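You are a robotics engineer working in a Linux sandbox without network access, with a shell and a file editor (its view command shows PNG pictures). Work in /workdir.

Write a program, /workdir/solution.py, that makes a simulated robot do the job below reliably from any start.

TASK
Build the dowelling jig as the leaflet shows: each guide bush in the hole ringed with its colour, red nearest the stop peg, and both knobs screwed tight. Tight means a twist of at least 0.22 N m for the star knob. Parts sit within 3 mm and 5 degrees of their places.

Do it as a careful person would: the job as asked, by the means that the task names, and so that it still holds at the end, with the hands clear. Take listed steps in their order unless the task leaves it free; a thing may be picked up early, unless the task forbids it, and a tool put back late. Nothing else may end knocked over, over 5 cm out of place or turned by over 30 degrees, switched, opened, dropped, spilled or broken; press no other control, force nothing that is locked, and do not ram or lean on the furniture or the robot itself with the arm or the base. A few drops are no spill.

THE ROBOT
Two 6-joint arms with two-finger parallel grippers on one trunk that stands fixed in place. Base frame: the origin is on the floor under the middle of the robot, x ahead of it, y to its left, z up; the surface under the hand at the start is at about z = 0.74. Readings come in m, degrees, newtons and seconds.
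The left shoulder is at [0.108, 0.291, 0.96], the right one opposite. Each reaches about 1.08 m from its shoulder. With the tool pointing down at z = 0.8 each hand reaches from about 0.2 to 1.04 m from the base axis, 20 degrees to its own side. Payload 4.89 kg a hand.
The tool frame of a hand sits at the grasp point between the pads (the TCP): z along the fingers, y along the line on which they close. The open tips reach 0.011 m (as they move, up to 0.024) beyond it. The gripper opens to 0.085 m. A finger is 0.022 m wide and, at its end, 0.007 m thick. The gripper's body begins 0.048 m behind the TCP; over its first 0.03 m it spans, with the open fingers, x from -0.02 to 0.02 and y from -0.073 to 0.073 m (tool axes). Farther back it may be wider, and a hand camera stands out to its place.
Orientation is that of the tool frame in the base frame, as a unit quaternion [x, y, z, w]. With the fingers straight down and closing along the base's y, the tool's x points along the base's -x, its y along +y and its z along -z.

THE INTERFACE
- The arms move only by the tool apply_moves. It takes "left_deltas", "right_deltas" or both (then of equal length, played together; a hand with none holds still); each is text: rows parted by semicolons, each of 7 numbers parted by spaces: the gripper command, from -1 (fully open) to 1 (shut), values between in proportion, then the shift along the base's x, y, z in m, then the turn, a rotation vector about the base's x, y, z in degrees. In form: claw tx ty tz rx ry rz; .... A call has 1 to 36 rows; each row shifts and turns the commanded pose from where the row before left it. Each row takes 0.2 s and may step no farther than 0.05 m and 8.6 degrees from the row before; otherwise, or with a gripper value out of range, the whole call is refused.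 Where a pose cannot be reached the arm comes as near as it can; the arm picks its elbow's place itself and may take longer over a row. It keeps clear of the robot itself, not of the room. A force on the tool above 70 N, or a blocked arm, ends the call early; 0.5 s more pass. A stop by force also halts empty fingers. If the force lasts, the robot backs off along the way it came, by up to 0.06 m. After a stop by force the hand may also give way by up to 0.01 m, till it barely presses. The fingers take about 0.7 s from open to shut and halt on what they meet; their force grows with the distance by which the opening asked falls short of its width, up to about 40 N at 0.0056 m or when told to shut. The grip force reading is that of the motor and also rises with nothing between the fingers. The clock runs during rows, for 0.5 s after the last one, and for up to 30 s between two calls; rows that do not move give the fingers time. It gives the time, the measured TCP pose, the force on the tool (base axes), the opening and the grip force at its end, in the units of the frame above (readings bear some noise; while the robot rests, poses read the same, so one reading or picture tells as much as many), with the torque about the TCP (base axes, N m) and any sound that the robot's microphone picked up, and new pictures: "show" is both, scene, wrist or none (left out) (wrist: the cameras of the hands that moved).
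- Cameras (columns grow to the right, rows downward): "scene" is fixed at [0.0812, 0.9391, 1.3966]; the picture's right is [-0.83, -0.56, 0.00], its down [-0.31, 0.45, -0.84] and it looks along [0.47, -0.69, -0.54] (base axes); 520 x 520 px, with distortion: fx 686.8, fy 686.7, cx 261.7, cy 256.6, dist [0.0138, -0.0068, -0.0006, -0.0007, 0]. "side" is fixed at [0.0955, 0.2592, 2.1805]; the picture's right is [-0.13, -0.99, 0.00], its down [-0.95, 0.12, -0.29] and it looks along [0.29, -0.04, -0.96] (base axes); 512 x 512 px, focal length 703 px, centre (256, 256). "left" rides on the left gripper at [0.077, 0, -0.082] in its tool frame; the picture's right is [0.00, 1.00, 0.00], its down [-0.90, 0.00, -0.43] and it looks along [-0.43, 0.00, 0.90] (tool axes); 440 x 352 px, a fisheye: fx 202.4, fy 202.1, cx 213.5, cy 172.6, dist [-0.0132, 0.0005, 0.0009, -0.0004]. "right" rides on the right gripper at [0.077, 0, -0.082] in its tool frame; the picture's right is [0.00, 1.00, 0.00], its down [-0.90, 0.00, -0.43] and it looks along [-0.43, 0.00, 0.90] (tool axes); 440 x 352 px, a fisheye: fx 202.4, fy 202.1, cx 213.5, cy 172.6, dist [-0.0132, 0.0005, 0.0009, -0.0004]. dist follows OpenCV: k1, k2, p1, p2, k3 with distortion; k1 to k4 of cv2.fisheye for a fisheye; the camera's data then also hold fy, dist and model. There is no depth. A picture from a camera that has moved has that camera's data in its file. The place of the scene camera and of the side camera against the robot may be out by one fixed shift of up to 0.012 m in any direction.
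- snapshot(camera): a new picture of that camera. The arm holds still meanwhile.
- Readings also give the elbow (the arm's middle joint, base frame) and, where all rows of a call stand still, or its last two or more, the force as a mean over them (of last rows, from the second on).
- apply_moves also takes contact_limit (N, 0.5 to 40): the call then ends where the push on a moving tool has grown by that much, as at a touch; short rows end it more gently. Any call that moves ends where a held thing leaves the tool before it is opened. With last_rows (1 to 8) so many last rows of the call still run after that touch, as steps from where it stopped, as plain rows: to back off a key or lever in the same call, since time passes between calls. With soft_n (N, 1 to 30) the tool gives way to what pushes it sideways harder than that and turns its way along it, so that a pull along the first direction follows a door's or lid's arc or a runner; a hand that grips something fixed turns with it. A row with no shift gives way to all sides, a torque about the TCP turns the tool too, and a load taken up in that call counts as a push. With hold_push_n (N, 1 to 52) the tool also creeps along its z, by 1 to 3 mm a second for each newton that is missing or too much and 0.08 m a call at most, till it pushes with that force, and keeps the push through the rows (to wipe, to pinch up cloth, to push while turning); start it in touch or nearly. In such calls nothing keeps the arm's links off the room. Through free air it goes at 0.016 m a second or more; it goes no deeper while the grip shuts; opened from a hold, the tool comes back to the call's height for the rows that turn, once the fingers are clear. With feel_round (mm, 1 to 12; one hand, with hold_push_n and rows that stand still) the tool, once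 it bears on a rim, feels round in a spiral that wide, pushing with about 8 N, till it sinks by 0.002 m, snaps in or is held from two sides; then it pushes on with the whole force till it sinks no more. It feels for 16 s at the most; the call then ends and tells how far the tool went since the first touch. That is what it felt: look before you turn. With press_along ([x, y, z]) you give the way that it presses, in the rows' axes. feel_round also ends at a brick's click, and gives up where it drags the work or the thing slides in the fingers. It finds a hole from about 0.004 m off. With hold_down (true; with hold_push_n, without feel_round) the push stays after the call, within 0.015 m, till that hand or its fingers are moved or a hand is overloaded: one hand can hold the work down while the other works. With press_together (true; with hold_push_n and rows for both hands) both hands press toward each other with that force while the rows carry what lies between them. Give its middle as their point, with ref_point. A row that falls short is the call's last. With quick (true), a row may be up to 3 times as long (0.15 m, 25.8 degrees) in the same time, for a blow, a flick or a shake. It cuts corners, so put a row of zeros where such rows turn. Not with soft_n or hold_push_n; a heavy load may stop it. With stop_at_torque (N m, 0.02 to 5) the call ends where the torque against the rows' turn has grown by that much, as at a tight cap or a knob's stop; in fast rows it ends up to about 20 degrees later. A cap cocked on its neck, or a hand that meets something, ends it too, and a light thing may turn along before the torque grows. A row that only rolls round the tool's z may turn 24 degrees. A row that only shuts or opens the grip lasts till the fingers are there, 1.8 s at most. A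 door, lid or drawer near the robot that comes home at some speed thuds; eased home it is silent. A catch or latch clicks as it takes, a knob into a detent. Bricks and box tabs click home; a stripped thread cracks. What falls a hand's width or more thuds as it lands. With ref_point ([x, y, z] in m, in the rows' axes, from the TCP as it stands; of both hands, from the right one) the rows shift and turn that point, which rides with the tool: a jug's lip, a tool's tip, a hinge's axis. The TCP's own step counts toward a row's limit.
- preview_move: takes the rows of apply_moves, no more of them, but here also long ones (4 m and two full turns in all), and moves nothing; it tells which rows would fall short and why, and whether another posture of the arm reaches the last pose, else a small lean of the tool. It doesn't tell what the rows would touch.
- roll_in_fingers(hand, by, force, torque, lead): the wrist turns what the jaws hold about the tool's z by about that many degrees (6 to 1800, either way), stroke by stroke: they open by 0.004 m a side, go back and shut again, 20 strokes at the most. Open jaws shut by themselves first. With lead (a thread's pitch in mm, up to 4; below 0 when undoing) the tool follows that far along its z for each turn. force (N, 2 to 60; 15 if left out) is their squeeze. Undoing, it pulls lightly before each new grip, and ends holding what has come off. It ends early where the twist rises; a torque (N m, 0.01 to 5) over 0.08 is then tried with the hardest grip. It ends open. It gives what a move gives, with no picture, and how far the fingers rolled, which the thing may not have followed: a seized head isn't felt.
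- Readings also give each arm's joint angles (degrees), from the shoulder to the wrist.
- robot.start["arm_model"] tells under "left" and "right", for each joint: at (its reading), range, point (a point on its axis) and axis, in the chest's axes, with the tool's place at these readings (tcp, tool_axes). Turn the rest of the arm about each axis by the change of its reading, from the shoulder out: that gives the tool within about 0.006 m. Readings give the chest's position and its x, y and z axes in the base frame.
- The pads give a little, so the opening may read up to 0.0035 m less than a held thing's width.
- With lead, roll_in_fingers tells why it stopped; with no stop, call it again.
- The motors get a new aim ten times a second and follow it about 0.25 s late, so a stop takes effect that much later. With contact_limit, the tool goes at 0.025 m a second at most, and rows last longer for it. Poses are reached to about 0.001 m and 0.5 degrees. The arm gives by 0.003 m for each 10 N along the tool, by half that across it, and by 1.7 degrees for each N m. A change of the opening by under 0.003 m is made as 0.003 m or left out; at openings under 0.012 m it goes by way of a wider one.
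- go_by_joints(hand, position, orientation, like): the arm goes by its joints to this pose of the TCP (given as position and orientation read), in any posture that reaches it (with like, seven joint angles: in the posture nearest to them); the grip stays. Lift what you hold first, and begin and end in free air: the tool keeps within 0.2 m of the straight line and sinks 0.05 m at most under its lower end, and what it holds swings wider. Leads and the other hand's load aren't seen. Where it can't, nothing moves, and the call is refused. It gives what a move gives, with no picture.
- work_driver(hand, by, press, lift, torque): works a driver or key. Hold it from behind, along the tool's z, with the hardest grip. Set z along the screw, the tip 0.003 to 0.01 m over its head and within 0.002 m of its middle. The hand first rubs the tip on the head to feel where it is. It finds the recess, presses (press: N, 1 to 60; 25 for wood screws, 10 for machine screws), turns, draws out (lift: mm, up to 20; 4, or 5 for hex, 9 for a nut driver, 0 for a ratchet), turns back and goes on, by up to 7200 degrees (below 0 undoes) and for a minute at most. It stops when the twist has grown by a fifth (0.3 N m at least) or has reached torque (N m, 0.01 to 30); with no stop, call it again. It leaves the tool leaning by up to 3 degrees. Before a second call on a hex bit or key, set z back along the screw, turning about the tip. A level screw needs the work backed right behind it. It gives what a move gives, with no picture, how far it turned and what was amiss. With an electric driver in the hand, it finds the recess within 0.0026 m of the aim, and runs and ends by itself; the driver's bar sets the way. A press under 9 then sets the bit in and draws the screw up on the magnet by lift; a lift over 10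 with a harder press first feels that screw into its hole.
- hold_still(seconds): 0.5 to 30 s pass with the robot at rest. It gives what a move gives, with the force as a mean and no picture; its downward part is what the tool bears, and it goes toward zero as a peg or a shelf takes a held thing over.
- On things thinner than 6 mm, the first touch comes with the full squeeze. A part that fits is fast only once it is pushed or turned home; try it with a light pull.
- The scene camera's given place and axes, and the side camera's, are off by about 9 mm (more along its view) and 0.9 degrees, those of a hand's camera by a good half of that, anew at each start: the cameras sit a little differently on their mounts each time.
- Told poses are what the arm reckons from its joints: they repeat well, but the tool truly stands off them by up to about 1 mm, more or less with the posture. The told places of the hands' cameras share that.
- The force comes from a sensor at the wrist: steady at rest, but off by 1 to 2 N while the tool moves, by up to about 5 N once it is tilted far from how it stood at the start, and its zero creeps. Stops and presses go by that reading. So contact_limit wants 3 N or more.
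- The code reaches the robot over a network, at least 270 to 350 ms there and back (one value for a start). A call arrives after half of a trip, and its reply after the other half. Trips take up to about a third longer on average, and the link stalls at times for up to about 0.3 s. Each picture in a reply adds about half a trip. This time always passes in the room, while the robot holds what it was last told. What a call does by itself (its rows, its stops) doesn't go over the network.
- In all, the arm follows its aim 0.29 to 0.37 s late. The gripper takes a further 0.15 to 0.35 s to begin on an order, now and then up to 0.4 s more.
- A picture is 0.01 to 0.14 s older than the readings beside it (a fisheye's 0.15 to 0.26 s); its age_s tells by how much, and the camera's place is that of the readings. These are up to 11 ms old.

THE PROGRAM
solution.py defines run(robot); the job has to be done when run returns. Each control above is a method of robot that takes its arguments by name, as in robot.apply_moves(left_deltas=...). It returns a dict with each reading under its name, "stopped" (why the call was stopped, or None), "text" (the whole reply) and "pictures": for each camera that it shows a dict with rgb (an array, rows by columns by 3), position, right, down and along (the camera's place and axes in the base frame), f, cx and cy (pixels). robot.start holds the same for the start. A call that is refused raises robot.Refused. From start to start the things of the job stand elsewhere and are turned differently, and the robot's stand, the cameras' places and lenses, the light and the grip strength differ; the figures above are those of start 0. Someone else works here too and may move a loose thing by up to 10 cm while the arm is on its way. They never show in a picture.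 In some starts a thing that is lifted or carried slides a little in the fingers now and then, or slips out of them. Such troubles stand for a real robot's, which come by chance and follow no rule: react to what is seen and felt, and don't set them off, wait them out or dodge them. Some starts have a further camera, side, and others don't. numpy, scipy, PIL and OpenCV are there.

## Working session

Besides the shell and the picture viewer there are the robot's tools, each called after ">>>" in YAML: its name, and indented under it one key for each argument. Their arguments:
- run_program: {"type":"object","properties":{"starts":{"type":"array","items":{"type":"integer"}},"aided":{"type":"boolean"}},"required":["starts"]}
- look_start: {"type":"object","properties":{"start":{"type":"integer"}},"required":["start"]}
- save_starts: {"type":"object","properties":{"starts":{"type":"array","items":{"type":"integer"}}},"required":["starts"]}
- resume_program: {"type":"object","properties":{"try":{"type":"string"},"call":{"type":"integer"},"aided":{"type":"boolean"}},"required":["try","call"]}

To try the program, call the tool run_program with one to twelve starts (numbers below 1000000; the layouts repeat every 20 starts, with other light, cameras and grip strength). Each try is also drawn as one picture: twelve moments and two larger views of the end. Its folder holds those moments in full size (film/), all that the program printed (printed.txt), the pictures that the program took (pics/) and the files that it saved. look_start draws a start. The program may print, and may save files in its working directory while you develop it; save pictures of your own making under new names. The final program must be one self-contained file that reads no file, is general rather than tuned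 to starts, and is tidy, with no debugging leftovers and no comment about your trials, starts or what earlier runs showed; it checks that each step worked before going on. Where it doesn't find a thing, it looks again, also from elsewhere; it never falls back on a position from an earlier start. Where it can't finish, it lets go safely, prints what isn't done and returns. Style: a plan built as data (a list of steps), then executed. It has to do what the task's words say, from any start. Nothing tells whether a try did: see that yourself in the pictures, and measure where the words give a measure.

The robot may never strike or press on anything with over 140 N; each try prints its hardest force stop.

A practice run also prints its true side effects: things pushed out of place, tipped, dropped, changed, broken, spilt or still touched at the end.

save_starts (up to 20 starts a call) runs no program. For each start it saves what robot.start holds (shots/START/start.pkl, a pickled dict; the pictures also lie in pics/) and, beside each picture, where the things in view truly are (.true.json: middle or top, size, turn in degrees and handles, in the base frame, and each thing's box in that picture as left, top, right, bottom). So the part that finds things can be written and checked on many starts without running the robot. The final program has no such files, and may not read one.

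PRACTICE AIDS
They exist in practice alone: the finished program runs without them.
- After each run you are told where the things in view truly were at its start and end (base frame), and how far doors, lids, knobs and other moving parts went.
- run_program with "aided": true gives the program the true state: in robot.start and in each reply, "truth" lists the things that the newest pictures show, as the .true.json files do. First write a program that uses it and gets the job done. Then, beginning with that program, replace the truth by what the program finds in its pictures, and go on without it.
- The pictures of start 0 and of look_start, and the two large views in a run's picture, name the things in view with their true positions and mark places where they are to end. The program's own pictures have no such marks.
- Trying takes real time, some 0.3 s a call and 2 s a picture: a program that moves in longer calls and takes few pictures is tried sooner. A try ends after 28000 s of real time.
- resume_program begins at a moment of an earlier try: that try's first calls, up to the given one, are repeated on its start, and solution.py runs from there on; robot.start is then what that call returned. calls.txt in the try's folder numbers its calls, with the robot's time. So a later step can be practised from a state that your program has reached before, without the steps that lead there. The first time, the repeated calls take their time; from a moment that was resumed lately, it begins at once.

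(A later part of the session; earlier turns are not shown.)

```bash
cd /workdir && cat src/80_plan.py src/10_geometry.py
```

```text
# ---------------------------------------------------------------- the plan

ATTEMPTS = 9


@dataclass(eq=False)
class Step:
    """A part, its seat on the base, and how it is put there.

    entry: how far over its seat the part first meets its hole or stud.
    short: how far over its seat it is let go, where the fingers cannot follow it down.
    """
    name: str
    kind: Kind
    action: callable
    seat: np.ndarray
    entry: float
    short: float = 0.0


def in_hole(kind, x, y, z):
    return Step(kind.name, kind, press_home, shift(x * MM, y * MM, z * MM - kind.stem), kind.stem)


def on_stud(name, kind, action, x, z, short=0):
    return Step(name, kind, action, shift(x * MM, STUD_Y * MM, z * MM), (STUD_TOP - z) * MM, short * MM)


BAR_Z = BASE_TOP + SPACER_HEIGHT
BAR_TOP = BAR_Z + BAR_HEIGHT
STUDS = {'first': -STUD_X, 'second': STUD_X}

PLAN = [
    in_hole(PEG, PEG_X, PEG_Y, BASE_TOP),
    in_hole(FENCE, 0, FENCE_Y, BASE_TOP),
    *(on_stud(f'{which} spacer', SPACER, slip_on, x, BASE_TOP, short=4) for which, x in STUDS.items()),
    on_stud('guide bar', BAR, press_home, 0, BAR_Z),
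    *(in_hole(kind, RINGS[kind.paint][0], STUD_Y, BAR_TOP) for kind in (RED, YELLOW, BLUE)),
    *(on_stud(f'{which} washer', WASHER, slip_on, x, BAR_TOP, short=7) for which, x in STUDS.items()),
    *(on_stud(f'{which} knob', KNOB, screw_tight, x, BAR_TOP + WASHER_HEIGHT) for which, x in STUDS.items()),
]


def put_in(bench, step):
    """Takes a step's part, or goes on with it if it is in a hand, and puts it in its place. Tells which arm did."""
    rig = bench.rig
    if not rig.holder:
        take_hold(bench, step)
        seat = bench.base.pose @ step.seat
        if step.kind is KNOB and distance(rig.holder.held.pose, seat) < step.entry - 4 * MM:
            arm = rig.holder
            screw_tight(step, arm, seat)
            return arm
        lift(rig.holder)
    if abs(slant_of(rig.holder.load)) > SLANT / 2:
        raise Misheld(f'the {step.name} is held aslant')
    if lean_of(DOWN @ rig.holder.load.pose) > TIPPED:
        hand_over(bench, rig.holder)
    arm = rig.holder
    if strain(arm.other, over_seat(bench, step)) < BARRED < strain(arm, over_seat(bench, step)):
        doubt_hold(bench, step, 'is in the hand that is too far from its place')
    step.action(step, arm, line_up(bench, step, arm))
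    return arm


def carry_out(bench, step):
    """Does a step and checks it.

    A lost part is looked for. If a part fails to go in, the jig is looked for; the second time, the part is set down
    and gripped anew.
    """
    lost, placed_by, misfits, stuck = None, None, 0, False
    for _ in range(ATTEMPTS):
        try:
            if stuck:
                bench.park_both()
            if misfits >= 2:
                lost, misfits = put_away(bench, bench.rig.holder), 0
            elif misfits:
                bench.find_jig()
            if lost:
                bench.find_again(lost)
                lost = None
            placed_by = placed_by or put_in(bench, step)
            return check_seated(bench, step, placed_by)
        except Trouble as trouble:
            print(f'Trouble: {trouble}.')
            stuck = isinstance(trouble, Stuck)
            misfits += {Misfit: 1, Misheld: 2}.get(type(trouble), 0)
            if isinstance(trouble, Lost):
                lost, placed_by, misfits = trouble.thing, None, 0
    raise Trouble(f'the {step.name} could not be fitted')


def run(robot):
    bench, to_do = Bench(Rig(robot)), list(PLAN)
    try:
        bench.survey([step.kind for step in PLAN])
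        while to_do:
            print(to_do[0].name.upper(), len(robot.log), bench.rig.reading['t'])  # DEV
            carry_out(bench, to_do[0])
            to_do.pop(0)
    except (Trouble, robot.Refused) as trouble:
        print(f'Stopped, as {trouble}.')
    try:
        while bench.rig.holder:
            put_away(bench, bench.rig.holder)
        bench.park_both()
    except (Trouble, robot.Refused) as trouble:
        print(f'The hands could not be cleared, as {trouble}.')
    print('Not done: ' + ', '.join(step.name for step in to_do) if to_do else 'The jig is built.')
"""Builds the dowelling jig with two arms, guided by their hand cameras and by touch."""
from dataclasses import dataclass, field, replace
from functools import partial

import cv2
import numpy as np
from scipy.spatial.transform import Rotation

MM = 0.001
DEG = np.pi / 180
TABLE = 0.74
X, Y, Z = np.eye(3)


# ---------------------------------------------------------------- poses (4 x 4 matrices)

def make_pose(position=(0, 0, 0), axes=np.eye(3)):
    pose = np.eye(4)
    pose[:3, :3], pose[:3, 3] = axes, position
    return pose


def shift(x=0.0, y=0.0, z=0.0):
    return make_pose((x, y, z))


def turn(axis, degrees):
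    return make_pose(axes=Rotation.from_rotvec(np.asarray(axis) * degrees * DEG).as_matrix())


def flat_pose(x, y, z, yaw):
    return shift(x, y, z) @ turn(Z, yaw)


def at_height(pose, z):
    return shift(z=z - pose[2, 3]) @ pose


def invert(pose):
    return np.linalg.inv(pose)


def carry(pose, points):
    return np.asarray(points) @ pose[:3, :3].T + pose[:3, 3]


def yaw_of(pose):
    return np.arctan2(pose[1, 0], pose[0, 0]) / DEG


def lean_of(pose):
    return np.arccos(np.clip(pose[2, 2], -1, 1)) / DEG


def turn_between(a, b):
    """The rotation vector, in degrees, that takes pose a to pose b."""
    return Rotation.from_matrix(b[:3, :3] @ a[:3, :3].T).as_rotvec(degrees=True)


def distance(a, b):
    return float(np.linalg.norm(a[:3, 3] - b[:3, 3]))


def wrap(degrees, period=360):
    return (degrees + period / 2) % period - period / 2


def unit(vectors):
    return vectors / (np.linalg.norm(vectors, axis=-1, keepdims=True) + 1e-12)


def ramp(values, zero_at, one_at):
    return np.clip((values - zero_at) / (one_at - zero_at), 0, 1)


# ---------------------------------------------------------------- shapes (sizes given in mm)

def circle(diameter, x=0, y=0, lobe=0):
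    """A circle, or with lobe a six-lobed star, as points in metres."""
    angles = np.linspace(0, 2 * np.pi, 48 if lobe else 28, endpoint=False)
    radii = diameter / 2 + lobe * (np.cos(6 * angles) - 1)
    return np.c_[x + radii * np.cos(angles), y + radii * np.sin(angles)] * MM


def rectangle(x0, x1, y0, y1, spacing=4):
    corners = np.array([(x0, y0), (x1, y0), (x1, y1), (x0, y1), (x0, y0)], float)
    sides = [np.linspace(a, b, max(int(np.linalg.norm(b - a) / spacing), 8), endpoint=False)
             for a, b in zip(corners, corners[1:])]
    return np.concatenate(sides) * MM


class Outline:
    """A closed line at one height, with what shows there: a paint's border, a bore or a pale line."""

    def __init__(self, corners, z, signal):
        following = np.roll(corners, -1, axis=0)
        self.corners, self.z, self.signal = corners, z * MM, signal
        self.points = (corners + following) / 2
        self.along = unit(following - corners)
        self.outward = self.along[:, ::-1] * (1, -1)

    def samples(self, chosen, z, rise):
        count = int(chosen.sum())
        return (np.c_[self.points[chosen], np.full(count, z)], np.c_[self.along[chosen], np.zeros(count)],
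                np.c_[self.outward[chosen], np.full(count, rise)])

    def seen_from(self, eye):
        """Points, tangents and outward directions of what an eye sees of it."""
        facing = eye[2] > self.z if self.z else eye[2] < 0
        return self.samples(np.full(len(self.points), facing), self.z, 0.0)


class Prism(Outline):
    """An outline drawn up from z0 to z1."""

    def __init__(self, corners, z0, z1, signal=None):
        super().__init__(corners, z1, signal)
        self.bottom = z0 * MM
        hull = cv2.convexHull(np.round(corners / MM, 2).astype(np.float32))[:, 0] * MM
        normals = unit(np.roll(hull, -1, axis=0) - hull)[:, ::-1] * (1, -1)
        self.normals = np.r_[np.c_[normals, np.zeros(len(hull))], [Z, -Z]]
        self.offsets = np.r_[(normals * hull).sum(1), self.z, -self.bottom]

    def seen_from(self, eye):
        facing = ((eye[:2] - self.points) * self.outward).sum(1) > 0
        pieces = [self.samples(facing != (eye[2] > self.z), self.z, 1.0),
                  self.samples(facing != (eye[2] < self.bottom), self.bottom, -1.0)]
        heights = np.arange(self.bottom + MM, self.z, 2.5 * MM)
        for i in np.flatnonzero(facing != np.roll(facing, 1)):
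            outward = np.r_[self.outward[i] + self.outward[i - 1], 0]
            pieces.append((np.c_[np.tile(self.corners[i], (len(heights), 1)), heights],
                           np.tile(Z, (len(heights), 1)), np.tile(outward, (len(heights), 1))))
        return tuple(np.concatenate(column) for column in zip(*pieces))

    def crossed(self, eye, points, margin, beyond=1.0):
        """Whether the sight lines from the eye to the points pass through the prism."""
        room = self.offsets + margin - self.normals @ eye
        rate = (points - eye) @ self.normals.T
        with np.errstate(divide='ignore', invalid='ignore'):
            reach = room / rate
        enter = np.where(rate < 0, reach, 0).max(1)
        leave = np.where(rate >= 0, reach, np.inf).min(1)
        return enter < np.minimum(leave, beyond)

    def cloud(self):
        """Points over its two ends."""
        middle = self.corners.mean(0)
        rings = max(int(np.abs(self.corners - middle).max(0).min() / (5 * MM)), 1)
        flat = np.concatenate([middle + (self.corners - middle) * k / rings for k in range(1, rings + 1)])
        return np.concatenate([np.c_[flat, np.full(len(flat), z)] for z in (self.bottom, self.z)])


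@dataclass(eq=False)
class Kind:
    """A kind of part. Its frame has the origin in the middle of its lowest end, with z up.

    width, grip_z: what the fingers span, and the height of their tips. period: the turn after which it looks the same.
    tilts: how it may lie. perch: how high it is laid out. least_match: how clearly it must show to count as seen.
    parts: things that ride on it, in its frame.
    """
    name: str
    paint: str
    solids: list
    marks: list = field(default_factory=list)
    width: float = 0.0
    grip_z: float = 0.0
    period: float = 0.0
    tilts: tuple = (0,)
    perch: float = 0.0
    least_match: float = 0.4
    parts: tuple = ()

    @property
    def deck(self):
        return max(outline.z for outline in self.solids[:1] + self.marks)

    @property
    def long(self):
        return self.solids[0].corners.max() > 0.1

    @property
    def stem(self):
        """The length of its lower end, which goes into a hole or is held while it is handed over."""
        return min(self.solids[-1].z, SHANK * MM)

    @property
    def middle(self):
        return (self.solids[0].bottom + self.solids[0].z) / 2 * Z


BASE_TOP, STUD_TOP, STUD_X, STUD_Y = 24, 93, 105, 20
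FENCE_X, FENCE_Y, PEG_X, PEG_Y = 70, 50, -72, 16
SHANK, SPACER_HEIGHT, BAR_HEIGHT, WASHER_HEIGHT = 14, 34, 18, 3
RINGS = {'red': (-45, 12), 'yellow': (0, 15), 'blue': (45, 18)}


def bush(colour, bore):
    shank = RINGS[colour][1]
    return Kind(colour + ' bush', colour,
                [Prism(circle(shank + 6.4), SHANK + 0.3, 25.7, colour), Prism(circle(shank), 0, SHANK)],
                [Outline(circle(bore - 0.7), z, 'bore') for z in (0, 26)],
                width=(shank + 7) * MM, grip_z=16 * MM, tilts=(0, 90, 180))


BASE = Kind('base', 'slate',
            [Prism(rectangle(-134, 134, -69, 69), 0, BASE_TOP - 1)]
            + [Prism(circle(8, x, STUD_Y), BASE_TOP, STUD_TOP) for x in (-STUD_X, STUD_X)],
            [Outline(rectangle(-134.6, 134.6, -69.6, 69.6), BASE_TOP, 'line'),
             Outline(circle(14, PEG_X, PEG_Y), BASE_TOP, 'line')]
            + [Outline(circle(10, x, FENCE_Y), BASE_TOP, 'line') for x in (-FENCE_X, FENCE_X)],
            period=360, least_match=0.28)
PEG = Kind('stop peg', 'pale', [Prism(circle(20), SHANK + 0.5, 35.5, 'wood'), Prism(circle(12), 0.5, SHANK, 'wood')],
           width=20 * MM, grip_z=19 * MM, tilts=(0, 90, 180), least_match=0.53)
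FENCE = Kind('fence', 'brown',
             [Prism(rectangle(-125, 125, -11, 11), 12.5, 38, 'brown')]
             + [Prism(circle(8, x), 0.5, 12, 'pale') for x in (-FENCE_X, FENCE_X)],
             width=22 * MM, grip_z=20 * MM, period=180, tilts=(0, 90, 180))
SPACER = Kind('spacer', 'brown', [Prism(circle(30), 0.5, SPACER_HEIGHT - 1, 'brown')],
              [Outline(circle(9), z, 'bore') for z in (0, SPACER_HEIGHT)], width=30 * MM, grip_z=22 * MM, tilts=(0, 90))
BAR = Kind('guide bar', 'pale', [Prism(rectangle(-123, 123, -19, 19), 0, BAR_HEIGHT, 'pale')],
           [Outline(circle(hole, x), BAR_HEIGHT, 'bore') for x, hole in [(-STUD_X, 9), (STUD_X, 9), *RINGS.values()]]
           + [Outline(circle(hole + 15.6, x), BAR_HEIGHT, colour) for colour, (x, hole) in RINGS.items()],
           width=38 * MM, grip_z=3.5 * MM, period=360)
RED, YELLOW, BLUE = bush('red', 6), bush('yellow', 8), bush('blue', 10)
WASHER = Kind('washer', 'steel', [Prism(circle(25.4), 0, WASHER_HEIGHT, 'steel')],
              [Outline(circle(9.3), WASHER_HEIGHT, 'bore')], width=26 * MM, grip_z=-5 * MM, perch=22 * MM)
FLAT_WASHER = replace(WASHER, grip_z=-1.5 * MM, perch=0.0)
KNOB = Kind('star knob', 'black', [Prism(circle(40.5, lobe=1.7), 8, 21.5, 'black'), Prism(circle(20), 0, 8, 'black')],
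            [Outline(circle(size), z, signal) for size, signal in ((12, 'brass'), (8, 'bore')) for z in (0, 22)],
            width=36 * MM, grip_z=3.5 * MM, period=60, tilts=(0, 46, 90, 180))
LEAFLET = Kind('leaflet', 'paper', [Prism(rectangle(-210, 210, 0, 297, spacing=10), -2, 0, 'paper')], period=360)
LEAFLET_SLOPE, RACK_HEIGHT = 62, 18
TABLE_BEHIND_LEAFLET, WALL_BEHIND_LEAFLET = 0.12, 0.23


def tip_reach(opening):
    """How far the finger tips stand beyond the TCP at an opening."""
    return float(np.interp(opening, (0, 0.017, 0.03, 0.043, 0.064, 0.085), (23.9, 24.2, 23.6, 22.3, 17.7, 10.7))) * MM


def hand_boxes(opening):
    """Boxes (low corner, high corner) round the fingers, their links, the palm, camera and wrist, in the tool frame."""
    gap, tip = opening / 2 / MM, tip_reach(opening) / MM
    knuckle = 63 + gap / 4
    boxes = [((-11, gap, tip - 12), (11, gap + 8, tip)), ((-11, gap, tip - 38), (11, gap + 12, tip - 12)),
             ((-20, min(gap, 12), -48), (20, gap + 28, tip - 38))]
    boxes += [((x0, -y1, z0), (x1, -y0, z1)) for (x0, y0, z0), (x1, y1, z1) in boxes]
    boxes += [((-20, -knuckle, -78), (20, knuckle, -44)), ((-40, -knuckle, -100), (40, knuckle, -66)),
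              ((-70, -50, -300), (50, 50, -85)), ((40, -28, -135), (110, 28, -66))]
    return np.array(boxes, float) * MM
```

```bash
cd /workdir && cat src/20_views.py src/30_fitting.py
```

```text
# ---------------------------------------------------------------- pictures

def sample(image, pixels):
    flat = np.asarray(pixels, np.float32).reshape(-1, 2)
    padded = np.resize(flat, (-(-len(flat) // 256) * 256, 2)).reshape(-1, 256, 2)
    values = cv2.remap(image, padded, None, cv2.INTER_LINEAR, borderMode=cv2.BORDER_CONSTANT)
    return values.reshape(-1, *image.shape[2:])[:len(flat)].reshape(pixels.shape[:-1] + image.shape[2:])


def blur(image, sigma):
    return cv2.GaussianBlur(image, (0, 0), sigma)


def disc(radius):
    return cv2.getStructuringElement(cv2.MORPH_ELLIPSE, (2 * radius + 1,) * 2)


def wood(warm, green):
    return ramp(warm, 0.2, 0.36) * ramp(green, -0.2, -0.12) * ramp(green, 0.26, 0.17)


# How much a colour looks like each paint, from its log ratios against the table's colour:
# warm is red over blue, green is green over the other two, light is the brightness.
PAINTS = {
    'table': lambda warm, green, light: ramp(warm, 0.2, 0.08) * ramp(warm, -0.4, -0.3) * ramp(light, -0.7, -0.5),
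    'any': lambda *features: 1 - PAINTS['table'](*features),
    'red': lambda warm, green, light: ramp(green, -0.08, -0.2) * ramp(warm, 0.25, 0.5),
    'yellow': lambda warm, green, light: ramp(green, 0.13, 0.25) * ramp(warm, 0.3, 0.6),
    'blue': lambda warm, green, light: ramp(warm, -0.17, -0.36),
    'wood': lambda warm, green, light: wood(warm - 0.08 + 0.2 * np.maximum(light, 0), green),
    'pale': lambda warm, green, light: wood(warm + 0.2 * np.maximum(light, 0), green) * ramp(light + 7 * green, 0, 0.3),
    'brown': lambda warm, green, light: wood(warm - 0.08, green) * ramp(light + 7 * green, 0.45, 0.15),
    'steel': lambda warm, green, light: ramp(warm + 2 * green, 0.55, 0.15) * ramp(warm, -0.15, 0),
    'black': lambda warm, green, light: ramp(light, -0.1, -0.45) * ramp(warm, -0.02, 0.08) * ramp(warm, 0.45, 0.3),
    'brass': lambda warm, green, light: ramp(warm, 0.3, 0.6) * ramp(green, 0.04, 0.12),
    'slate': lambda warm, green, light: (ramp(warm - 0.3 * light, 0.02, 0.16) * ramp(light, 0.35, 0.15)
                                         * ramp(warm, 0.45, 0.33)),
    'paper': lambda warm, green, light: ramp(light, 0.15, 0.35) * ramp(warm, 0.05, 0.15),
}


def colour_features(logs):
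    return logs[..., 0] - logs[..., 2], logs[..., 1] - (logs[..., 0] + logs[..., 2]) / 2, logs.mean(-1)


class Picture:
    """Log colours against the table's (logs), and what is worked out from them."""

    def __init__(self):
        self.cache = {}

    def remember(self, name, make):
        if name not in self.cache:
            self.cache[name] = np.ascontiguousarray(make(), np.float32)
        return self.cache[name]

    def signal(self, name):
        """A picture that is high inside a paint or bore, or on a thin pale line."""
        def make():
            warm, green, light = colour_features(self.logs)
            if name == 'bore':
                return ramp(blur(light, 5) - light, -0.3, 0.5)
            if name == 'line':
                return ramp(light - cv2.morphologyEx(light, cv2.MORPH_OPEN, np.ones((5, 5))), 0.04, 0.3)
            return PAINTS[name](warm, green, light)
        return self.remember(name, make)

    def border_match(self, name, inner, middle, outer):
        """How well the pixels on and beside a supposed edge show that edge, from 0 to 1."""
        image = self.signal(name)
        if name == 'line':
            return sample(image, middle)
        inside = sample(image, inner)
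        if name not in ('steel', 'pale', 'wood'):
            return np.clip(inside - sample(image, outer), 0, 1)
        warm, green, light = colour_features(sample(self.logs, inner) - sample(self.logs, outer))
        contrast = np.abs(warm + 2 * green) + 0.4 * np.abs(light)
        if name == 'steel':
            return ramp(inside, 0.1, 0.4) * ramp(contrast, 0.05, 0.2)
        return np.maximum(inside - sample(image, outer), 0.8 * inside * ramp(contrast, 0.05, 0.2))


class View(Picture):
    """A picture of a hand's fisheye camera, with its pose and the tool's, and the table's corners if known."""

    def __init__(self, picture, tool, opening, mount, table):
        self.rgb = picture['rgb'].astype(np.float32)
        self.focal = np.array([picture['f'], picture.get('fy', picture['f'])])
        self.centre = np.array([picture['cx'], picture['cy']])
        self.lens = np.r_[picture['dist'][:4][::-1], 1]
        axes = np.array([picture['right'], picture['down'], picture['along']]).T
        self.told = make_pose(picture['position'], Rotation.from_matrix(axes).as_matrix())
        self.tool, self.opening, self.held = tool, opening, []
        self.remount(mount)
        self.refer_to(table)

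    def refer_to(self, table):
        self.table, self.cache = table, {}

    def remount(self, mount):
        """Corrects the told pose of the camera by a shift and a rotation vector in its own axes."""
        camera = self.told @ make_pose(mount[:3], Rotation.from_rotvec(mount[3:]).as_matrix())
        self.eye, self.axes = camera[:3, 3], camera[:3, :3]

    def project(self, points):
        local = (points - self.eye) @ self.axes
        radius = np.hypot(local[..., 0], local[..., 1]) + 1e-12
        angle = np.arctan2(radius, local[..., 2])
        scale = angle * np.polyval(self.lens, angle ** 2) / radius
        return local[..., :2] * scale[..., None] * self.focal + self.centre

    def pixel_size(self, points):
        return np.linalg.norm(points - self.eye, axis=-1) / self.focal[0]

    def in_frame(self, pixels):
        height, width = self.rgb.shape[:2]
        inside = (pixels[..., 1] > 4) & (pixels[..., 1] < height - 5)
        return inside & (np.linalg.norm(pixels - self.centre, axis=-1) < 0.47 * width)

    def behind_hand(self, points, margin):
        local = invert(self.tool)
        eye, rays = carry(local, self.eye), carry(local, points) - carry(local, self.eye)
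        hidden = np.zeros(len(points), bool)
        for low, high in hand_boxes(self.opening)[:-2]:
            with np.errstate(divide='ignore', invalid='ignore'):
                near, far = (low - margin - eye) / rays, (high + margin - eye) / rays
            hidden |= np.minimum(near, far).max(1).clip(0) < np.maximum(near, far).min(1).clip(None, 1)
        return hidden

    def pixels_where(self, test):
        """The pixels whose sight lines pass a test."""
        height, width = self.rgb.shape[:2]
        pixels = np.stack(np.meshgrid(np.arange(1.5, width, 4), np.arange(1.5, height, 4)), -1)
        flat = (pixels - self.centre) / self.focal
        angle = np.linalg.norm(flat, axis=-1, keepdims=True)
        rays = np.concatenate([unit(flat) * np.sin(angle), np.cos(angle)], -1) @ self.axes.T
        passed = self.in_frame(pixels) & test(rays.reshape(-1, 3)).reshape(rays.shape[:2])
        return cv2.resize(passed.astype(np.float32), (width, height)) > 0.99

    @property
    def clear(self):
        """1 where the picture shows the room, 0 where it shows the hand or nothing."""
        def make():
            return self.pixels_where(lambda rays: ~self.behind_hand(self.eye + rays, 6 * MM))
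        return self.remember('clear', make)

    @property
    def logs(self):
        """Log colours against the table's, which is the bluest large area in view."""
        def make():
            logs, area = np.log(blur(self.rgb, 0.6) + 4), self.clear > 0
            if self.table is not None:
                top = Prism(self.table, TABLE / MM - 1, TABLE / MM)
                over_table = area & self.pixels_where(lambda rays: top.crossed(self.eye, self.eye + rays, 0))
                area = over_table if over_table.mean() > 0.03 else area
            seen = logs[area][::7]
            warm = colour_features(seen)[0]
            table = seen[(warm > np.percentile(warm, 4)) & (warm < np.percentile(warm, 12) + 0.22)]
            return logs - np.median(table, axis=0)
        return self.remember('logs', make)

    def edge_offsets(self, name, points, steps, reach):
        """How many pixels along steps each point's edge truly lies, and how clear that edge is."""
        offsets = np.arange(-reach - 2, reach + 2.01, 0.5)
        pixels = self.project(points[:, None] + offsets[:, None] * steps[:, None])
        colours = sample(self.rgb, pixels)
        if name == 'line':
            light = colours.mean(-1)
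            sharpness = light[:, 3:-3] - (light[:, :-6] + light[:, 6:]) / 2
        else:
            sharpness = np.linalg.norm(colours[:, 4:-2] - colours[:, 2:-4], axis=-1)
        match = self.border_match(name, pixels[:, :-6], pixels[:, 3:-3], pixels[:, 6:])
        offsets, rows = offsets[3:-3], np.arange(len(points))
        merit = np.sqrt(sharpness.clip(0)) * (match + 0.1) * np.exp(-0.5 * (offsets / reach) ** 2)
        best = merit[:, 1:-1].argmax(1) + 1
        for _ in range(2):
            uphill = np.stack([sharpness[rows, best + k] for k in (-1, 0, 1)]).argmax(0) - 1
            best = (best + uphill).clip(1, len(offsets) - 2)
        before, peak, after = (sharpness[rows, best + k] for k in (-1, 0, 1))
        fine = np.clip((after - before) / (2 * np.maximum(2 * peak - before - after, 1e-3)), -1, 1)
        return offsets[best] + 0.5 * fine, (match[rows, best] + 0.1) * ramp(peak, 2, 12)


def ground_grid(bounds, step, z):
    x0, x1, y0, y1 = bounds
    xs, ys = np.meshgrid(np.arange(x0, x1, step), np.arange(y0, y1, step), indexing='ij')
    return np.stack([xs, ys, np.full_like(xs, z)], -1)


def table_pattern(view, grid, step):
    """The table's mottle as seen from above, and where it shows."""
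    warm, _, light = colour_features(view.logs)
    bare = view.clear * (np.abs(warm) < 0.3) * (np.abs(light) < 0.5)
    pixels = view.project(grid)
    steep = np.linalg.norm(grid[..., :2] - view.eye[:2], axis=-1) < 1.3 * (view.eye[2] - TABLE)
    mask = ((sample(cv2.erode(bare, np.ones((7, 7))), pixels) > 0.99) & steep).astype(np.float32)
    pattern = sample(blur(warm, step / (3 * MM)), pixels) * mask
    fine, coarse = (blur(pattern, sigma) / (blur(mask, sigma) + 1e-4) for sigma in (1, 5))
    return fine - coarse, cv2.erode(mask, np.ones((5, 5)))


def calibrate(views):
    """The correction of a camera's mount that lines up the table's pattern in all views, and the misfit left."""
    eyes = np.array([view.eye[:2] for view in views])
    (x0, y0), (x1, y1) = eyes.min(0) - (0.15, 0.2), eyes.max(0) + (0.25, 0.2)
    mount = np.zeros(6)
    for step in np.repeat((6 * MM, 3 * MM, 1.5 * MM), (6, 4, 3)):
        for view in views:
            view.remount(mount)
        grid = ground_grid((x0, x1, y0, y1), step, TABLE)
        patterns, masks = map(np.array, zip(*(table_pattern(view, grid, step) for view in views)))
        shared = masks.sum(0) >= 2
        slopes = np.stack(np.gradient(patterns, step, axis=(1, 2)), -1)[:, shared]
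        patterns, masks = patterns[:, shared], masks[:, shared]
        mean = (patterns * masks).sum(0) / masks.sum(0)
        slope = (slopes * masks[..., None]).sum(0) / masks.sum(0)[:, None]
        effects = []
        for view in views:
            rays = grid[shared] - view.eye
            normals = np.c_[slope, -(slope * rays[:, :2]).sum(1) / rays[:, 2]]
            effects.append(np.c_[normals @ view.axes, np.cross(rays, normals) @ view.axes])
        spread = 1.48 * np.median(np.abs(patterns - mean)[masks > 0])
        weights = masks / (1 + ((patterns - mean) / (2 * spread)) ** 2)
        shares = weights / weights.sum(0)
        effects = (effects - (effects * shares[..., None]).sum(0)).reshape(-1, 6)
        misfits = (patterns - (patterns * shares).sum(0)).ravel()
        weighted = effects.T * weights.ravel()
        mount += np.linalg.solve(weighted @ effects, weighted @ misfits)
    return mount, spread / mean.std()


# ---------------------------------------------------------------- fitting shapes to pictures

@dataclass(eq=False)
class Thing:
    """A part at a pose, and how well the pictures bear that out."""
    kind: Kind
    pose: np.ndarray
    match: float = 0.0

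    @property
    def middle(self):
        return carry(self.pose, self.kind.middle)

    def contains(self, points, margin):
        """Whether any of the points lies in it, or within the margin."""
        local = carry(invert(self.pose), points)
        return any((local @ solid.normals.T < solid.offsets + margin).all(-1).any() for solid in self.kind.solids)

    def hides(self, eye, points, margin, share):
        """Whether it stands, give or take the margin, in the first share of the way from the eye to each point."""
        local = invert(self.pose)
        eye, points = carry(local, eye), carry(local, points)
        return np.any([solid.crossed(eye, points, margin, share) for solid in self.kind.solids], axis=0)

    def clashes(self, others):
        return any(other.contains(self.middle, min(4 * MM, self.kind.deck / 3)) for other in others)

    def cloud(self):
        return carry(self.pose, np.concatenate([solid.cloud() for solid in self.kind.solids]))


def own_edges(kind, pose, view, blockers):
    """For each outline of a part: the points that a view shows, and one pixel's step outward at each."""
    eye = carry(invert(pose), view.eye)
    outlines = [outline for outline in kind.solids + kind.marks if outline.signal]
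    found = []
    for index, outline in enumerate(outlines):
        points, tangents, outward = outline.seen_from(eye)
        keep = np.ones(len(points), bool)
        for solid in kind.solids:
            if solid is not outline and outline in kind.solids:
                keep &= ~solid.crossed(eye, points, 0.5 * MM, np.inf if solid.signal == outline.signal else 0.99)
            elif solid.z > outline.z + MM > MM:
                keep &= ~solid.crossed(eye, points, 1.5 * MM)
        normals = unit(np.cross(points - eye, tangents))
        normals *= np.sign((normals * outward).sum(1))[:, None]
        found.append((np.full(keep.sum(), index), points[keep], normals[keep]))
    owners, points, normals = (np.concatenate(column) for column in zip(*found))
    points, normals = carry(pose, points), normals @ pose[:3, :3].T
    keep = view.in_frame(view.project(points)) & ~view.behind_hand(points, 1.5 * MM)
    for other in blockers:
        keep &= ~other.hides(view.eye, points, MM, 0.97)
    steps = normals * view.pixel_size(points)[:, None]
    return [(outlines[index], points[keep & (owners == index)], steps[keep & (owners == index)])
            for index in np.unique(owners[keep])]


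def visible_edges(kind, pose, view, blockers):
    members = [Thing(kind, pose)] + [Thing(part.kind, pose @ part.pose) for part in kind.parts]
    others = members + blockers + view.held
    return [edge for member in members
            for edge in own_edges(member.kind, member.pose, view, [other for other in others if other is not member])]


def edge_match(kind, pose, views, blockers, shifts=np.zeros((1, 3)), width=1.5, facing=(X, Y, Z)):
    """How well the views show the part's edges that face these ways, at this pose moved by each of the shifts."""
    total, count = np.zeros(len(shifts)), 0
    for view in views:
        for outline, points, steps in visible_edges(kind, pose, view, blockers):
            pixels = view.project(points)
            across = view.project(points + width * steps) - pixels
            rates = np.stack([view.project(points + MM * axis) - pixels for axis in (X, Y, Z)]) / MM
            moved = pixels + np.tensordot(shifts, rates, 1)
            weights = min(1, 60 / len(outline.points)) * np.linalg.norm(np.inner(unit(steps), facing), axis=1)
            total += view.border_match(outline.signal, moved - across, moved, moved + across) @ weights
            count += weights.sum()
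    return total / max(count, 20 * len(views), 1)


def slide_search(kind, poses, views, blockers, radius):
    """Each pose slid, within the radius, to where it matches best; the best first."""
    step = max(0.8 * MM, radius / 14)
    line = np.arange(-radius, radius + step / 2, step)
    shifts = np.stack(np.meshgrid(line, line, 0), -1).reshape(-1, 3)
    fits = []
    for pose in poses:
        matches = edge_match(kind, pose, views, blockers, shifts, width=2.0)
        fits.append(Thing(kind, shift(*shifts[matches.argmax()]) @ pose, float(matches.max())))
    return sorted(fits, key=lambda fit: -fit.match)


def refine(kind, start, views, blockers, freedom, axes=np.eye(3), reaches=(4, 3, 2, 1.5, 1.5)):
    """Pulls a pose onto the edges. freedom: how far (mm, degrees) it is expected to shift along and turn about axes."""
    stiffness = np.diag(1 / (np.asarray(freedom) * np.repeat((MM, DEG), 3)) ** 2)
    pose, moved = start, np.zeros(6)
    for reach in reaches:
        pivot = carry(pose, kind.middle)
        found = []
        for view in views:
            for outline, points, steps in visible_edges(kind, pose, view, blockers):
                rates = steps / (steps ** 2).sum(1, keepdims=True)
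                found.append((np.c_[rates @ axes, np.cross(points - pivot, rates) @ axes],
                              *view.edge_offsets(outline.signal, points, steps, reach)))
        if not found:
            return Thing(kind, pose)
        effects, offsets, clarity = (np.concatenate(column) for column in zip(*found))
        change = np.zeros(6)
        for scale in (0.6 * reach, 0.4 * reach, 0.3 * reach, 0.3 * reach):
            weighted = effects.T * clarity / (1 + ((offsets - effects @ change) / scale) ** 2) ** 2
            change = np.linalg.solve(weighted @ effects + stiffness, weighted @ offsets - stiffness @ moved)
        moved += change
        spin = make_pose(axes=Rotation.from_rotvec(axes @ change[3:]).as_matrix())
        pose = shift(*(pivot + axes @ change[:3])) @ spin @ shift(*-pivot) @ pose
    return Thing(kind, pose, float(edge_match(kind, pose, views, blockers)[0]))
```

```bash
cd /workdir && cat src/40_finding.py; cat wrap.py; cat build.sh final.sh show.sh
```

```text
# ---------------------------------------------------------------- finding things on the table

class Chart(Picture):
    """Views merged into one picture from above, which is sharp at one height."""
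    BOUNDS, STEP = (0.14, 1.14, -0.72, 0.72), 2 * MM

    def __init__(self, views, z):
        super().__init__()
        self.grid = ground_grid(self.BOUNDS, self.STEP, z)
        total, weight = np.zeros(self.grid.shape), np.zeros(self.grid.shape[:2])
        for view in views:
            near = np.linalg.norm(self.grid - view.eye, axis=-1) < 0.7
            pixels, rays = view.project(self.grid[near]), self.grid[near] - view.eye
            trust = (rays[:, 2] / (rays ** 2).sum(1)) ** 4 * (sample(view.clear, pixels) > 0.99)
            total[near] += trust[:, None] * sample(view.logs, pixels)
            weight[near] += trust
        self.seen = weight > 0
        self.logs = (total / (weight[..., None] + 1e-9)).astype(np.float32)

    def project(self, points):
        return (points[..., :2] - self.grid[0, 0, :2])[..., ::-1] / self.STEP

    def area(self, points, margin=0.0):
        """The cells within a margin of the points' convex hull."""
        hull = cv2.convexHull(np.round(self.project(points)).astype(np.int32))
        mask = cv2.fillConvexPoly(np.zeros(self.seen.shape, np.uint8), hull, 1)
        return cv2.polylines(mask, [hull], True, 1, int(2 * margin / self.STEP) + 1) > 0

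    def patch_heat(self, paint, corners, yaw):
        """How much a patch of this paint and outline would stand out from its surroundings, at each cell."""
        rim = max(5, int(np.ptp(corners, axis=0).min() / self.STEP / 4))
        half = int(np.linalg.norm(corners, axis=1).max() / self.STEP) + rim + 1
        cells = (corners @ turn(Z, yaw)[:2, :2].T)[:, ::-1] / self.STEP + half
        inside = cv2.fillPoly(np.zeros((2 * half + 1,) * 2, np.float32), [np.round(cells).astype(np.int32)], 1)
        around = cv2.dilate(inside, disc(rim)) - inside
        return cv2.filter2D(self.signal(paint), -1, inside / inside.sum() - around / around.sum())

    def ring_heat(self, paint, corners):
        """How much of a round border of this paint shows about each cell, less what straight edges account for."""
        cells, spokes = self.project(self.grid), corners[::2, ::-1] / self.STEP
        heat = blur(np.mean([self.border_match(paint, cells + 0.65 * spoke, None, cells + spoke + 2 * unit(spoke))
                             for spoke in spokes], axis=0), 0.7)
        ends = np.round(15 * unit(circle(1)[:14])).astype(int)
        lines = [cv2.line(np.zeros((31, 31), np.uint8), 15 - end, 15 + end, 1) for end in ends]
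        return heat - np.max([cv2.morphologyEx(heat, cv2.MORPH_OPEN, line) for line in lines], axis=0)

    def peaks(self, paint, corners, yaws, allowed, count):
        """The poses at which an outline fits best; a round one has no yaws."""
        heats = [self.patch_heat(paint, corners, yaw) for yaw in yaws] or [self.ring_heat(paint, corners)]
        heat, best = np.max(heats, axis=0) * allowed, np.argmax(heats, axis=0)
        poses = []
        while len(poses) < count and heat.max() > 0.08:
            cell = np.unravel_index(heat.argmax(), heat.shape)
            poses.append(flat_pose(*self.grid[cell], yaws[best[cell]] if yaws else 0))
            heat[self.area(carry(poses[-1], np.c_[corners, np.zeros(len(corners))]), 8 * MM)] = 0
        return poses


def table_top(views):
    """The corners of the table."""
    chart = Chart(views, TABLE)
    bare = cv2.morphologyEx((chart.signal('table') * chart.seen > 0.6).astype(np.uint8), cv2.MORPH_OPEN, disc(4))
    _, labels, stats, _ = cv2.connectedComponentsWithStats(bare)
    points = chart.grid[labels == 1 + stats[1:, cv2.CC_STAT_AREA].argmax()]
    return cv2.boxPoints(cv2.minAreaRect(points[:, :2].astype(np.float32)))


def best_views(views, point, blockers, count):
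    """The nearest views that show a point."""
    def shows(view):
        hidden = any(other.hides(view.eye, point[None], 0, 0.9)[0] for other in blockers)
        return sample(view.clear, view.project(point[None]))[0] > 0.99 and not hidden
    return sorted(filter(shows, views), key=lambda view: np.linalg.norm(view.eye - point))[:count]


def fit_leaflet(pose, views):
    views, axes = best_views(views, pose[:3, 3], [], 6), turn(Z, yaw_of(pose))[:3, :3]
    fit = refine(LEAFLET, pose, views, [], (20, 20, 0.1, 3, 0.1, 4), axes, reaches=(8, 6, 4, 3))
    return Thing(LEAFLET, fit.pose, edge_match(LEAFLET, fit.pose, views, [], width=3)[0])


def find_leaflet(views):
    chart = Chart(views, TABLE)
    feet = chart.peaks('paper', rectangle(-210, 210, 0, 40), range(-140, -39, 4), chart.seen, 6)
    fits = [fit_leaflet(foot @ turn(X, LEAFLET_SLOPE), views) for foot in feet]
    print('  leaflets', np.array([f.match for f in fits]))  # DEV
    return max((fit for fit in fits if fit.match > LEAFLET.least_match), key=lambda fit: fit.match, default=None)


def resting_poses(kind, spot, tilt):
    """The poses in which a part may rest on a spot, tilted so about its x axis."""
    if kind.long:
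        ends = (0, 180) if kind.period == 360 or tilt == 90 else (0,)
        yaws = [yaw_of(spot) + end + skew for end in ends for skew in (-3, -1, 1, 3)]
    else:
        yaws = np.arange(0, 360, 20) if tilt % 180 else np.arange(0, max(kind.period, 1), 6)
    tipped = Thing(kind, turn(X, tilt))
    resting = shift(*-tipped.middle[:2], -tipped.cloud()[:, 2].min()) @ tipped.pose
    return [flat_pose(*spot[:3, 3], yaw) @ resting for yaw in yaws]


def identify(kind, spot, views, blockers):
    """The pose near a spot that fits a kind of part best. A short part seldom leans, a long one may."""
    views = best_views(views, spot[:3, 3] + kind.deck * Z, blockers, 4)
    resting, leaning = (4, 4, 0.1, 0.2, 0.2, 6), (4, 4, 3, 5, 5, 6)
    radius = (16 if kind.long else 8) * MM
    fits = []
    for tilt in kind.tilts:
        for guess in slide_search(kind, resting_poses(kind, spot, tilt), views, blockers, radius)[:2]:
            for freedom, doubt in [(leaning, 0)] if kind.long else [(resting, 0), (leaning, 0.12)]:
                fit = refine(kind, guess.pose, views, blockers, freedom)
                afloat = fit.cloud()[:, 2].min() - spot[2, 3]
                unlikely = ramp(abs(afloat), 3 * MM, 12 * MM) * (afloat < 0 or not kind.long)
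                fit.match -= doubt + 0.04 * (tilt == 90) + 0.2 * unlikely
                fit.match *= not fit.clashes(blockers)
                fits.append(fit)
    return max(fits, key=lambda fit: fit.match)


def settled(thing, level):
    """The thing set square and down on a level, where it is that nearly."""
    kind, pose = thing.kind, thing.pose
    for tilt in kind.tilts:
        upright = pose @ turn(X, -tilt)
        propped = kind.long and abs(pose[2, 0]) > 1.5 * DEG
        if lean_of(upright) < 13 and not propped or not kind.width:
            pose = flat_pose(*thing.middle, yaw_of(upright)) @ turn(X, tilt) @ shift(*-kind.middle)
            afloat = (Thing(kind, pose).cloud()[:, 2].min() if tilt else pose[2, 3]) - level
            return Thing(kind, shift(z=-afloat * (afloat < 3 * MM)) @ pose, thing.match)
    return thing


def follow(thing, views, blockers, rise=0.1, tip=0.05):
    """The thing as new views show it, within 1 cm of where it was. It may have risen (mm) and tipped (degrees)."""
    kind, middle = thing.kind, thing.middle
    skews = (-2, 0, 2) if kind.long else np.arange(0, max(kind.period, 1), 6)
    poses = [shift(*middle) @ turn(Z, skew) @ shift(*-middle) @ thing.pose for skew in skews]
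    guess = slide_search(kind, poses, views, blockers, 10 * MM)[0]
    return refine(kind, guess.pose, views, blockers, (3, 3, rise, tip, tip, 3), reaches=(3, 2, 1.5, 1.5))


def free_area(chart, table, known):
    """The cells of the table that are not behind the leaflet or taken up by a part."""
    area = chart.area(table, 4 * MM)
    for other in known:
        if other.kind is LEAFLET:
            area &= ~chart.area(np.r_[other.cloud(), other.cloud() + X], 0.01)
        elif other.kind.width:
            area &= ~chart.area(other.cloud())
    return area


def bulk(values):
    """The span of the values, without thin tails."""
    density = (np.abs(values[:, None] - values[::5]) < 3).sum(1)
    dense = values[density > 0.4 * density.max()]
    return dense.min(), dense.max()


def find_racks(views, table, known):
    """The pale blocks on the table that are none of the known things."""
    chart = Chart(views, TABLE + RACK_HEIGHT * MM)
    pale = (np.maximum(chart.signal('pale'), chart.signal('paper')) > 0.5) & free_area(chart, table, known)
    blocks = cv2.morphologyEx(pale.astype(np.uint8), cv2.MORPH_CLOSE, disc(2))
    for contour in cv2.findContours(blocks, cv2.RETR_LIST, cv2.CHAIN_APPROX_NONE)[0]:
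        if len(contour) < 150:
            cv2.fillPoly(blocks, [contour], 1)
    count, labels = cv2.connectedComponents(cv2.morphologyEx(blocks, cv2.MORPH_OPEN, disc(6)))
    racks = []
    for points in (chart.grid[labels == label] for label in range(1, count)):
        x, y, _ = points.mean(0)
        along = np.linalg.eigh(np.cov(points[:, :2].T))[1][:, 1]
        pose = flat_pose(x, y, TABLE, np.arctan2(along[1], along[0]) / DEG)
        spans = [bulk(values) for values in carry(invert(pose), points).T[:2] / MM]
        if np.ptp(spans[0]) > 45 and cv2.pointPolygonTest(table, (x, y), True) > 0.035:
            racks.append(Thing(Kind('rack', 'pale', [Prism(rectangle(*spans[0], *spans[1]), 0, RACK_HEIGHT)]), pose))
    return racks


def search(kind, views, table, known, count, support=None):
    """The likeliest places of a kind of part, on the table or a support, clear of known things; the best first."""
    top = kind.solids[0]
    level = support.pose[2, 3] + support.kind.deck if support else TABLE + kind.perch
    chart = Chart(views, level + top.z - 3 * MM)
    in_the_way = [other for other in known if not support or other.cloud()[:, 2].max() > level + MM]
    allowed = free_area(chart, table, in_the_way)
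    if support:
        allowed &= chart.area(support.cloud())
    elif kind.perch:
        allowed &= np.any([chart.area(other.cloud(), 0.03) for other in known if other.kind.name == 'rack'], axis=0)
    if kind.long:
        peaks = chart.peaks(kind.paint, top.corners, range(0, 180, 4), allowed, count + 4)
        spots = [at_height(peak, level) for peak in peaks]
    else:
        glances = []
        for peak in chart.peaks(kind.paint, top.corners, [], allowed, 30):
            nearest = best_views(views, peak[:3, 3], known, 4)
            glances += slide_search(kind, [at_height(peak, level)], nearest, known, 6 * MM)
        glances = [glance for glance in glances if not glance.clashes(known)]
        spots = [glance.pose for glance in sorted(glances, key=lambda glance: -glance.match)[:count + 5]]
    found = []
    for fit in sorted((identify(kind, spot, views, known) for spot in spots), key=lambda fit: -fit.match):
        free = sample(allowed.astype(np.float32), chart.project(fit.middle[None]))[0] > 0.5
        if free and not fit.clashes(known + found):
            found.append(settled(fit, level))
    return found


# ---- dev wrapper
import pickle as _pickle, traceback as _tb
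np.set_printoptions(precision=2, suppress=True, linewidth=170)
class _Logged:
    def __init__(s, robot):
        s._r, s.start, s.Refused, s.log = robot, robot.start, robot.Refused, [('start', {}, s._slim(robot.start))]
        s.truth = robot.start.get('truth')
    def _slim(s, r):
        r = dict(r)
        r['pictures'] = {k: dict(p, rgb=cv2.imencode('.png', p['rgb'])[1]) for k, p in (r.get('pictures') or {}).items() if k in ('left', 'right')}
        return r
    def __getattr__(s, name):
        def f(**kw):
            r = getattr(s._r, name)(**kw)
            s.log.append((name, kw, s._slim(r)))
            return r
        return f
import builtins as _b
_lines = []
def print(*a):
    _lines.append(' '.join(str(x) for x in a))
    if type(_L._r).__name__ == 'Replay': _b.print(_lines[-1])
_run = run
def run(robot):
    global _L
    _L = _Logged(robot)
    try: _run(_L)
    except Exception: print(_tb.format_exc())
    finally:
        if type(robot).__name__ == 'Replay': return
        open('out.txt', 'w').write('\n'.join(_lines) + '\n'); _b.print(' | '.join([l for l in _lines[:-1] if l.startswith(('Trouble','Stopped','The hands'))]+[_lines[-1][-300:]]))
        _pickle.dump(_L.log, open('log.pkl', 'wb'))
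cd /workdir; cat src/[0-9]*.py wrap.py > solution.py; python3 -c "import solution"
cd /workdir; cat src/[0-9]*.py | grep -v '# DEV$' | python3 -c "
import sys,re
open('solution.py','w').write(re.sub(r'\n{4,}', '\n\n\n', sys.stdin.read()))"
python3 -c "import solution"; cp solution.py final_copy.py
# show.sh run 'FROM' 'TO'
sed -n "/^$2/,/^$3/p" runs/$1/out.txt | awk '/hold cost/{if(h++>1)next} !/hold cost/{h=0} {print}' | sed 's/array(//g; s/np.float64//g' | cut -c1-${4:-210}
```

```bash
cd /workdir && bash show.sh 028_start205 'FIRST KNOB' 'XXX' | cut -c1-220; echo ------; bash show.sh 028_start208 'FIRST KNOB' 'XXX' | cut -c1-220 | head -80
```

```text
FIRST KNOB 166 532.3
  hold cost 0.23 right 108 [ 0.    0.   26.45] 46
  seen 0.52 [-0.04  0.02] 0
  seen 0.54 [-0.55  0.14] 0
  at [ 0.34 -0.17  0.25] None
  grip 0.0351 32.3
  load 0.43 [ 0.02  0.24 -0.36] [0.01 0.01 0.01] 0.0351
  jig 0.64 [-0.05  0.21] -0.03 [0.62]
  load 0.45 [ 0.02  0.15 -0.19] [0.01 0.01 0.06] 0.0351
  jig 0.63 [-0.18  0.06] 0.04 [0.62]
  lowered [-0.86  0.44 10.74] [-0.12  0.31  0.23] [0.3, 0.8, 0.5] 0.01 0.0351 ['stopped in rowthe tool changed by as much as was a']
  lowered [-1.01  0.33 10.64] [0.21 0.24 0.07] [0.9, 0.7, 0.7] 0.01 0.0351 ['stopped in rowthe tool changed by as much as was a']
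  felt [-0.02  0.65 10.45] [0.44 0.2  0.07] [0.1, 6.5, 6.6] -0.01 0.0351 ['the right tool0.0006, -0.0003, 0.0]']
  lowered [-0.11  0.59 10.54] [0.44 0.2  0.23] [0.2, 4.1, 0.0] 0.02 0.0351 ['stopped in rowthe tool changed by as much as was a']
Trouble: the first knob does not go in.
  find_jig 0.65 [-4.16  0.82] -3.26 [0.64 0.65 0.14 0.1  0.09]
  load 0.43 [-0.07 -0.04 -3.43] [-0.    0.02  0.  ] 0.0351
  jig 0.63 [-1.91 -0.15] -0.1 [0.63]
  load 0.43 [-0.08  0.05  0.54] [0.   0.02 0.02] 0.0351
  jig 0.60 [-0.1   0.09] 0.11 [0.61]
  lowered [-0.48  0.52 14.16] [ 0.03 -0.14  0.29] [1.9, 2.1, 0.3] 0.02 0.0351 ['stopped in rowthe tool changed by as much as was a']
  lowered [-0.51  0.53 14.06] [ 0.39 -0.09  0.29] [1.0, 0.6, 0.3] 0.02 0.0351 ['stopped in rowthe tool changed by as much as was a']
  felt [-0.56  1.05 13.86] [ 0.81  0.3  -0.52] [-2.7, 5.6, 9.3] 0.05 0.0351 ['the right tool0.0003, 0.0002, -0.0002]']
  lowered [-0.26  0.87 13.96] [ 0.45  0.25 -0.04] [0.1, 3.4, 0.6] 0.01 0.0351 ['stopped in rowthe tool changed by as much as was a']
Trouble: the first knob does not go in.
star knob [(0.66, [541.62,  -1.92, 754.75]), 0)]
  again [(0.68, [540.96,  -2.11, 754.75]), 0), (0.17, [487.29, 153.83, 757.82]), 46), (0.17, [657.72, -80.81, 781.79]), 46)]
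  hold cost 0.17 left 4 [ 0.    0.   26.45] 46
  seen 0.69 [0.39 0.73] 0
  seen 0.06 [-1.3   8.14] 0
Trouble: the star knob is not where it was.
star knob [(0.71, [535.02, -68.45, 754.75]), 0)]
  again [(0.78, [534.88, -68.31, 754.75]), 0), (0.19, [657.07, -83.68, 781.79]), 46), (0.18, [669.01, -22.17, 781.79]), 46)]
  hold cost 0.19 right 3 [ 0.    0.   26.45] 46
  seen 0.71 [-0.09  0.2 ] 0
  seen 0.65 [0.14 0.46] 0
  at [-0.82  0.28 -0.25] None
  grip 0.0351 33.7
  load 0.74 [ 0.03  0.36 -0.56] [ 0.02 -0.04 -0.07] 0.0351
  jig 0.62 [-5.27  1.58] -3.03 [0.62]
  load 0.76 [0.03 0.01 0.23] [-0.01 -0.05 -0.04] 0.0351
  jig 0.61 [-0.1   0.05] 0.07 [0.61]
  lowered [ 0.34 -0.18  6.8 ] [-0.09 -0.13  0.11] [0.9, 0.3, -0.2] 0.0 0.0351 ['stopped in rowthe tool changed by as much as was a']
  lowered [ 0.35 -0.25  6.8 ] [-0.25 -0.15  0.11] [0.5, 0.7, 0.0] 0.01 0.0351 ['stopped in rowthe tool changed by as much as was a']
  rolled [701.2  41.  849.8] ['strokes: 7'] : 1100.
  rolled [700.4  42.8 846.8] ['strokes: 6'] : 900.0
  rolled [700.7  43.  847.2] ['stopped: the twist at the wrist rose to the torque asked for'] : 181.0
  jig 0.68 [-2.16  1.26] 0.21 [0.65]
  placed 0.61 [0.08 0.54 0.29] 0.6
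SECOND KNOB 245 1118.9
  hold cost 0.17 right 44 [ 0.    0.   26.45] 46
  seen 0.65 [-0.08  0.03] 0
  seen 0.59 [-0.32  0.47] 0
  at [ 0.42  0.56 -0.15] None
  grip 0.0351 34.2
  load 0.65 [0.   0.36 1.18] [ 0.02 -0.02 -0.01] 0.0351
  jig 0.61 [-0.47 -0.35] 0.02 [0.61]
  load 0.69 [ 0.    0.07 -0.06] [ 0.   -0.03  0.06] 0.0351
  jig 0.56 [0.03 0.13] 0.02 [0.54]
  lowered [ 0.57 -0.51  6.47] [ 0.13 -0.25  0.02] [-0.1, 0.4, 0.8] -0.01 0.0351 ['stopped in rowthe tool changed by as much as was a']
  lowered [ 0.57 -0.51  6.47] [ 0.13 -0.25  0.02] [0.2, 0.4, 0.7] -0.01 0.0351 ['stopped in rowthe tool changed by as much as was a']
  rolled [ 653.5 -162.6  850.7] ['strokes: 7'] : 1120.
  rolled [ 653.6 -162.7  848.7] ['strokes: 6'] : 900.0
  rolled [ 652.  -162.3  848.5] ['stopped: the twist at the wrist rose to the torque asked for'] : 130.0
  jig 0.68 [-6.97 -1.03] 2.96 [0.64]
  placed 0.66 [-0.33  0.75 -0.6 ] 0.9
The jig is built.
------
FIRST KNOB 182 633.0
  hold cost 0.22 left -32 [ 0.    0.   26.45] 46
  seen 0.57 [0.61 1.3 ] 0
  seen 0.60 [0.27 0.13] 0
  at [-0.33  0.24  0.25] None
  grip 0.0353 41.7
  DROP stopped in row 9 (left hand): the held thing left the tool; the commanded pose is now the measured one [468.08  -2.58 928.85]
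Trouble: the star knob slipped out of the fingers.
star knob [(0.65, [456.2 , -76.65, 757.82]), 46)]
  again [(0.66, [456.56, -76.41, 757.82]), 46), (0.14, [436.49, 622.85, 757.82]), 46), (0.14, [919.86, 225.98, 757.82]), 46)]
  hold cost 1.61 left -97 [ 0.    0.   26.05] 50
  seen 0.73 [-0.    0.54] 46
  seen 0.65 [0.35 0.43] 46
  at [ 0.67 -0.28  0.06] None
  grip 0.0413 41.7
  load 0.57 [-0.02  0.35 -1.41] [0.02 0.02 0.17] 0.0401
  jig 0.55 [-0.36  0.84] -0.09 [0.54]
  load 0.58 [-0.06  0.11 -0.39] [-0.    0.05  0.19] 0.0401
  jig 0.58 [0.29 0.27] 0.13 [0.57]
  lowered [-0.46 -0.52 13.71] [ 0.14 -0.09 -0.11] [0.5, 1.5, -0.2] 0.0 0.0391 ['stopped in rowhe tool changed by as much as was as']
  lowered [0.08 0.01 8.41] [ 0.15 -0.21  0.02] [0.6, 0.6, -1.6] 0.0 0.0384 ['stopped in rowhe tool changed by as much as was as']
  DROP stopped in row 3 (left hand): the force on the tool changed by as much as was asked; the commanded pose now lies on the row's line, as far along as the tool got [513.25 143.91 842.36]
Trouble: the star knob slipped out of the fingers.
star knob []
star knob []
star knob []
Trouble: no star knob is to be seen.
star knob []
star knob []
star knob []
Trouble: no star knob is to be seen.
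star knob []
star knob []
star knob []
Trouble: no star knob is to be seen.
star knob []
star knob []
star knob []
Trouble: no star knob is to be seen.
star knob []
star knob []
star knob []
Trouble: no star knob is to be seen.
star knob []
star knob []
star knob []
Trouble: no star knob is to be seen.
star knob []
star knob []
star knob []
Trouble: no star knob is to be seen.
Stopped, as the first knob could not be fitted.
Not done: first knob, second knob
```

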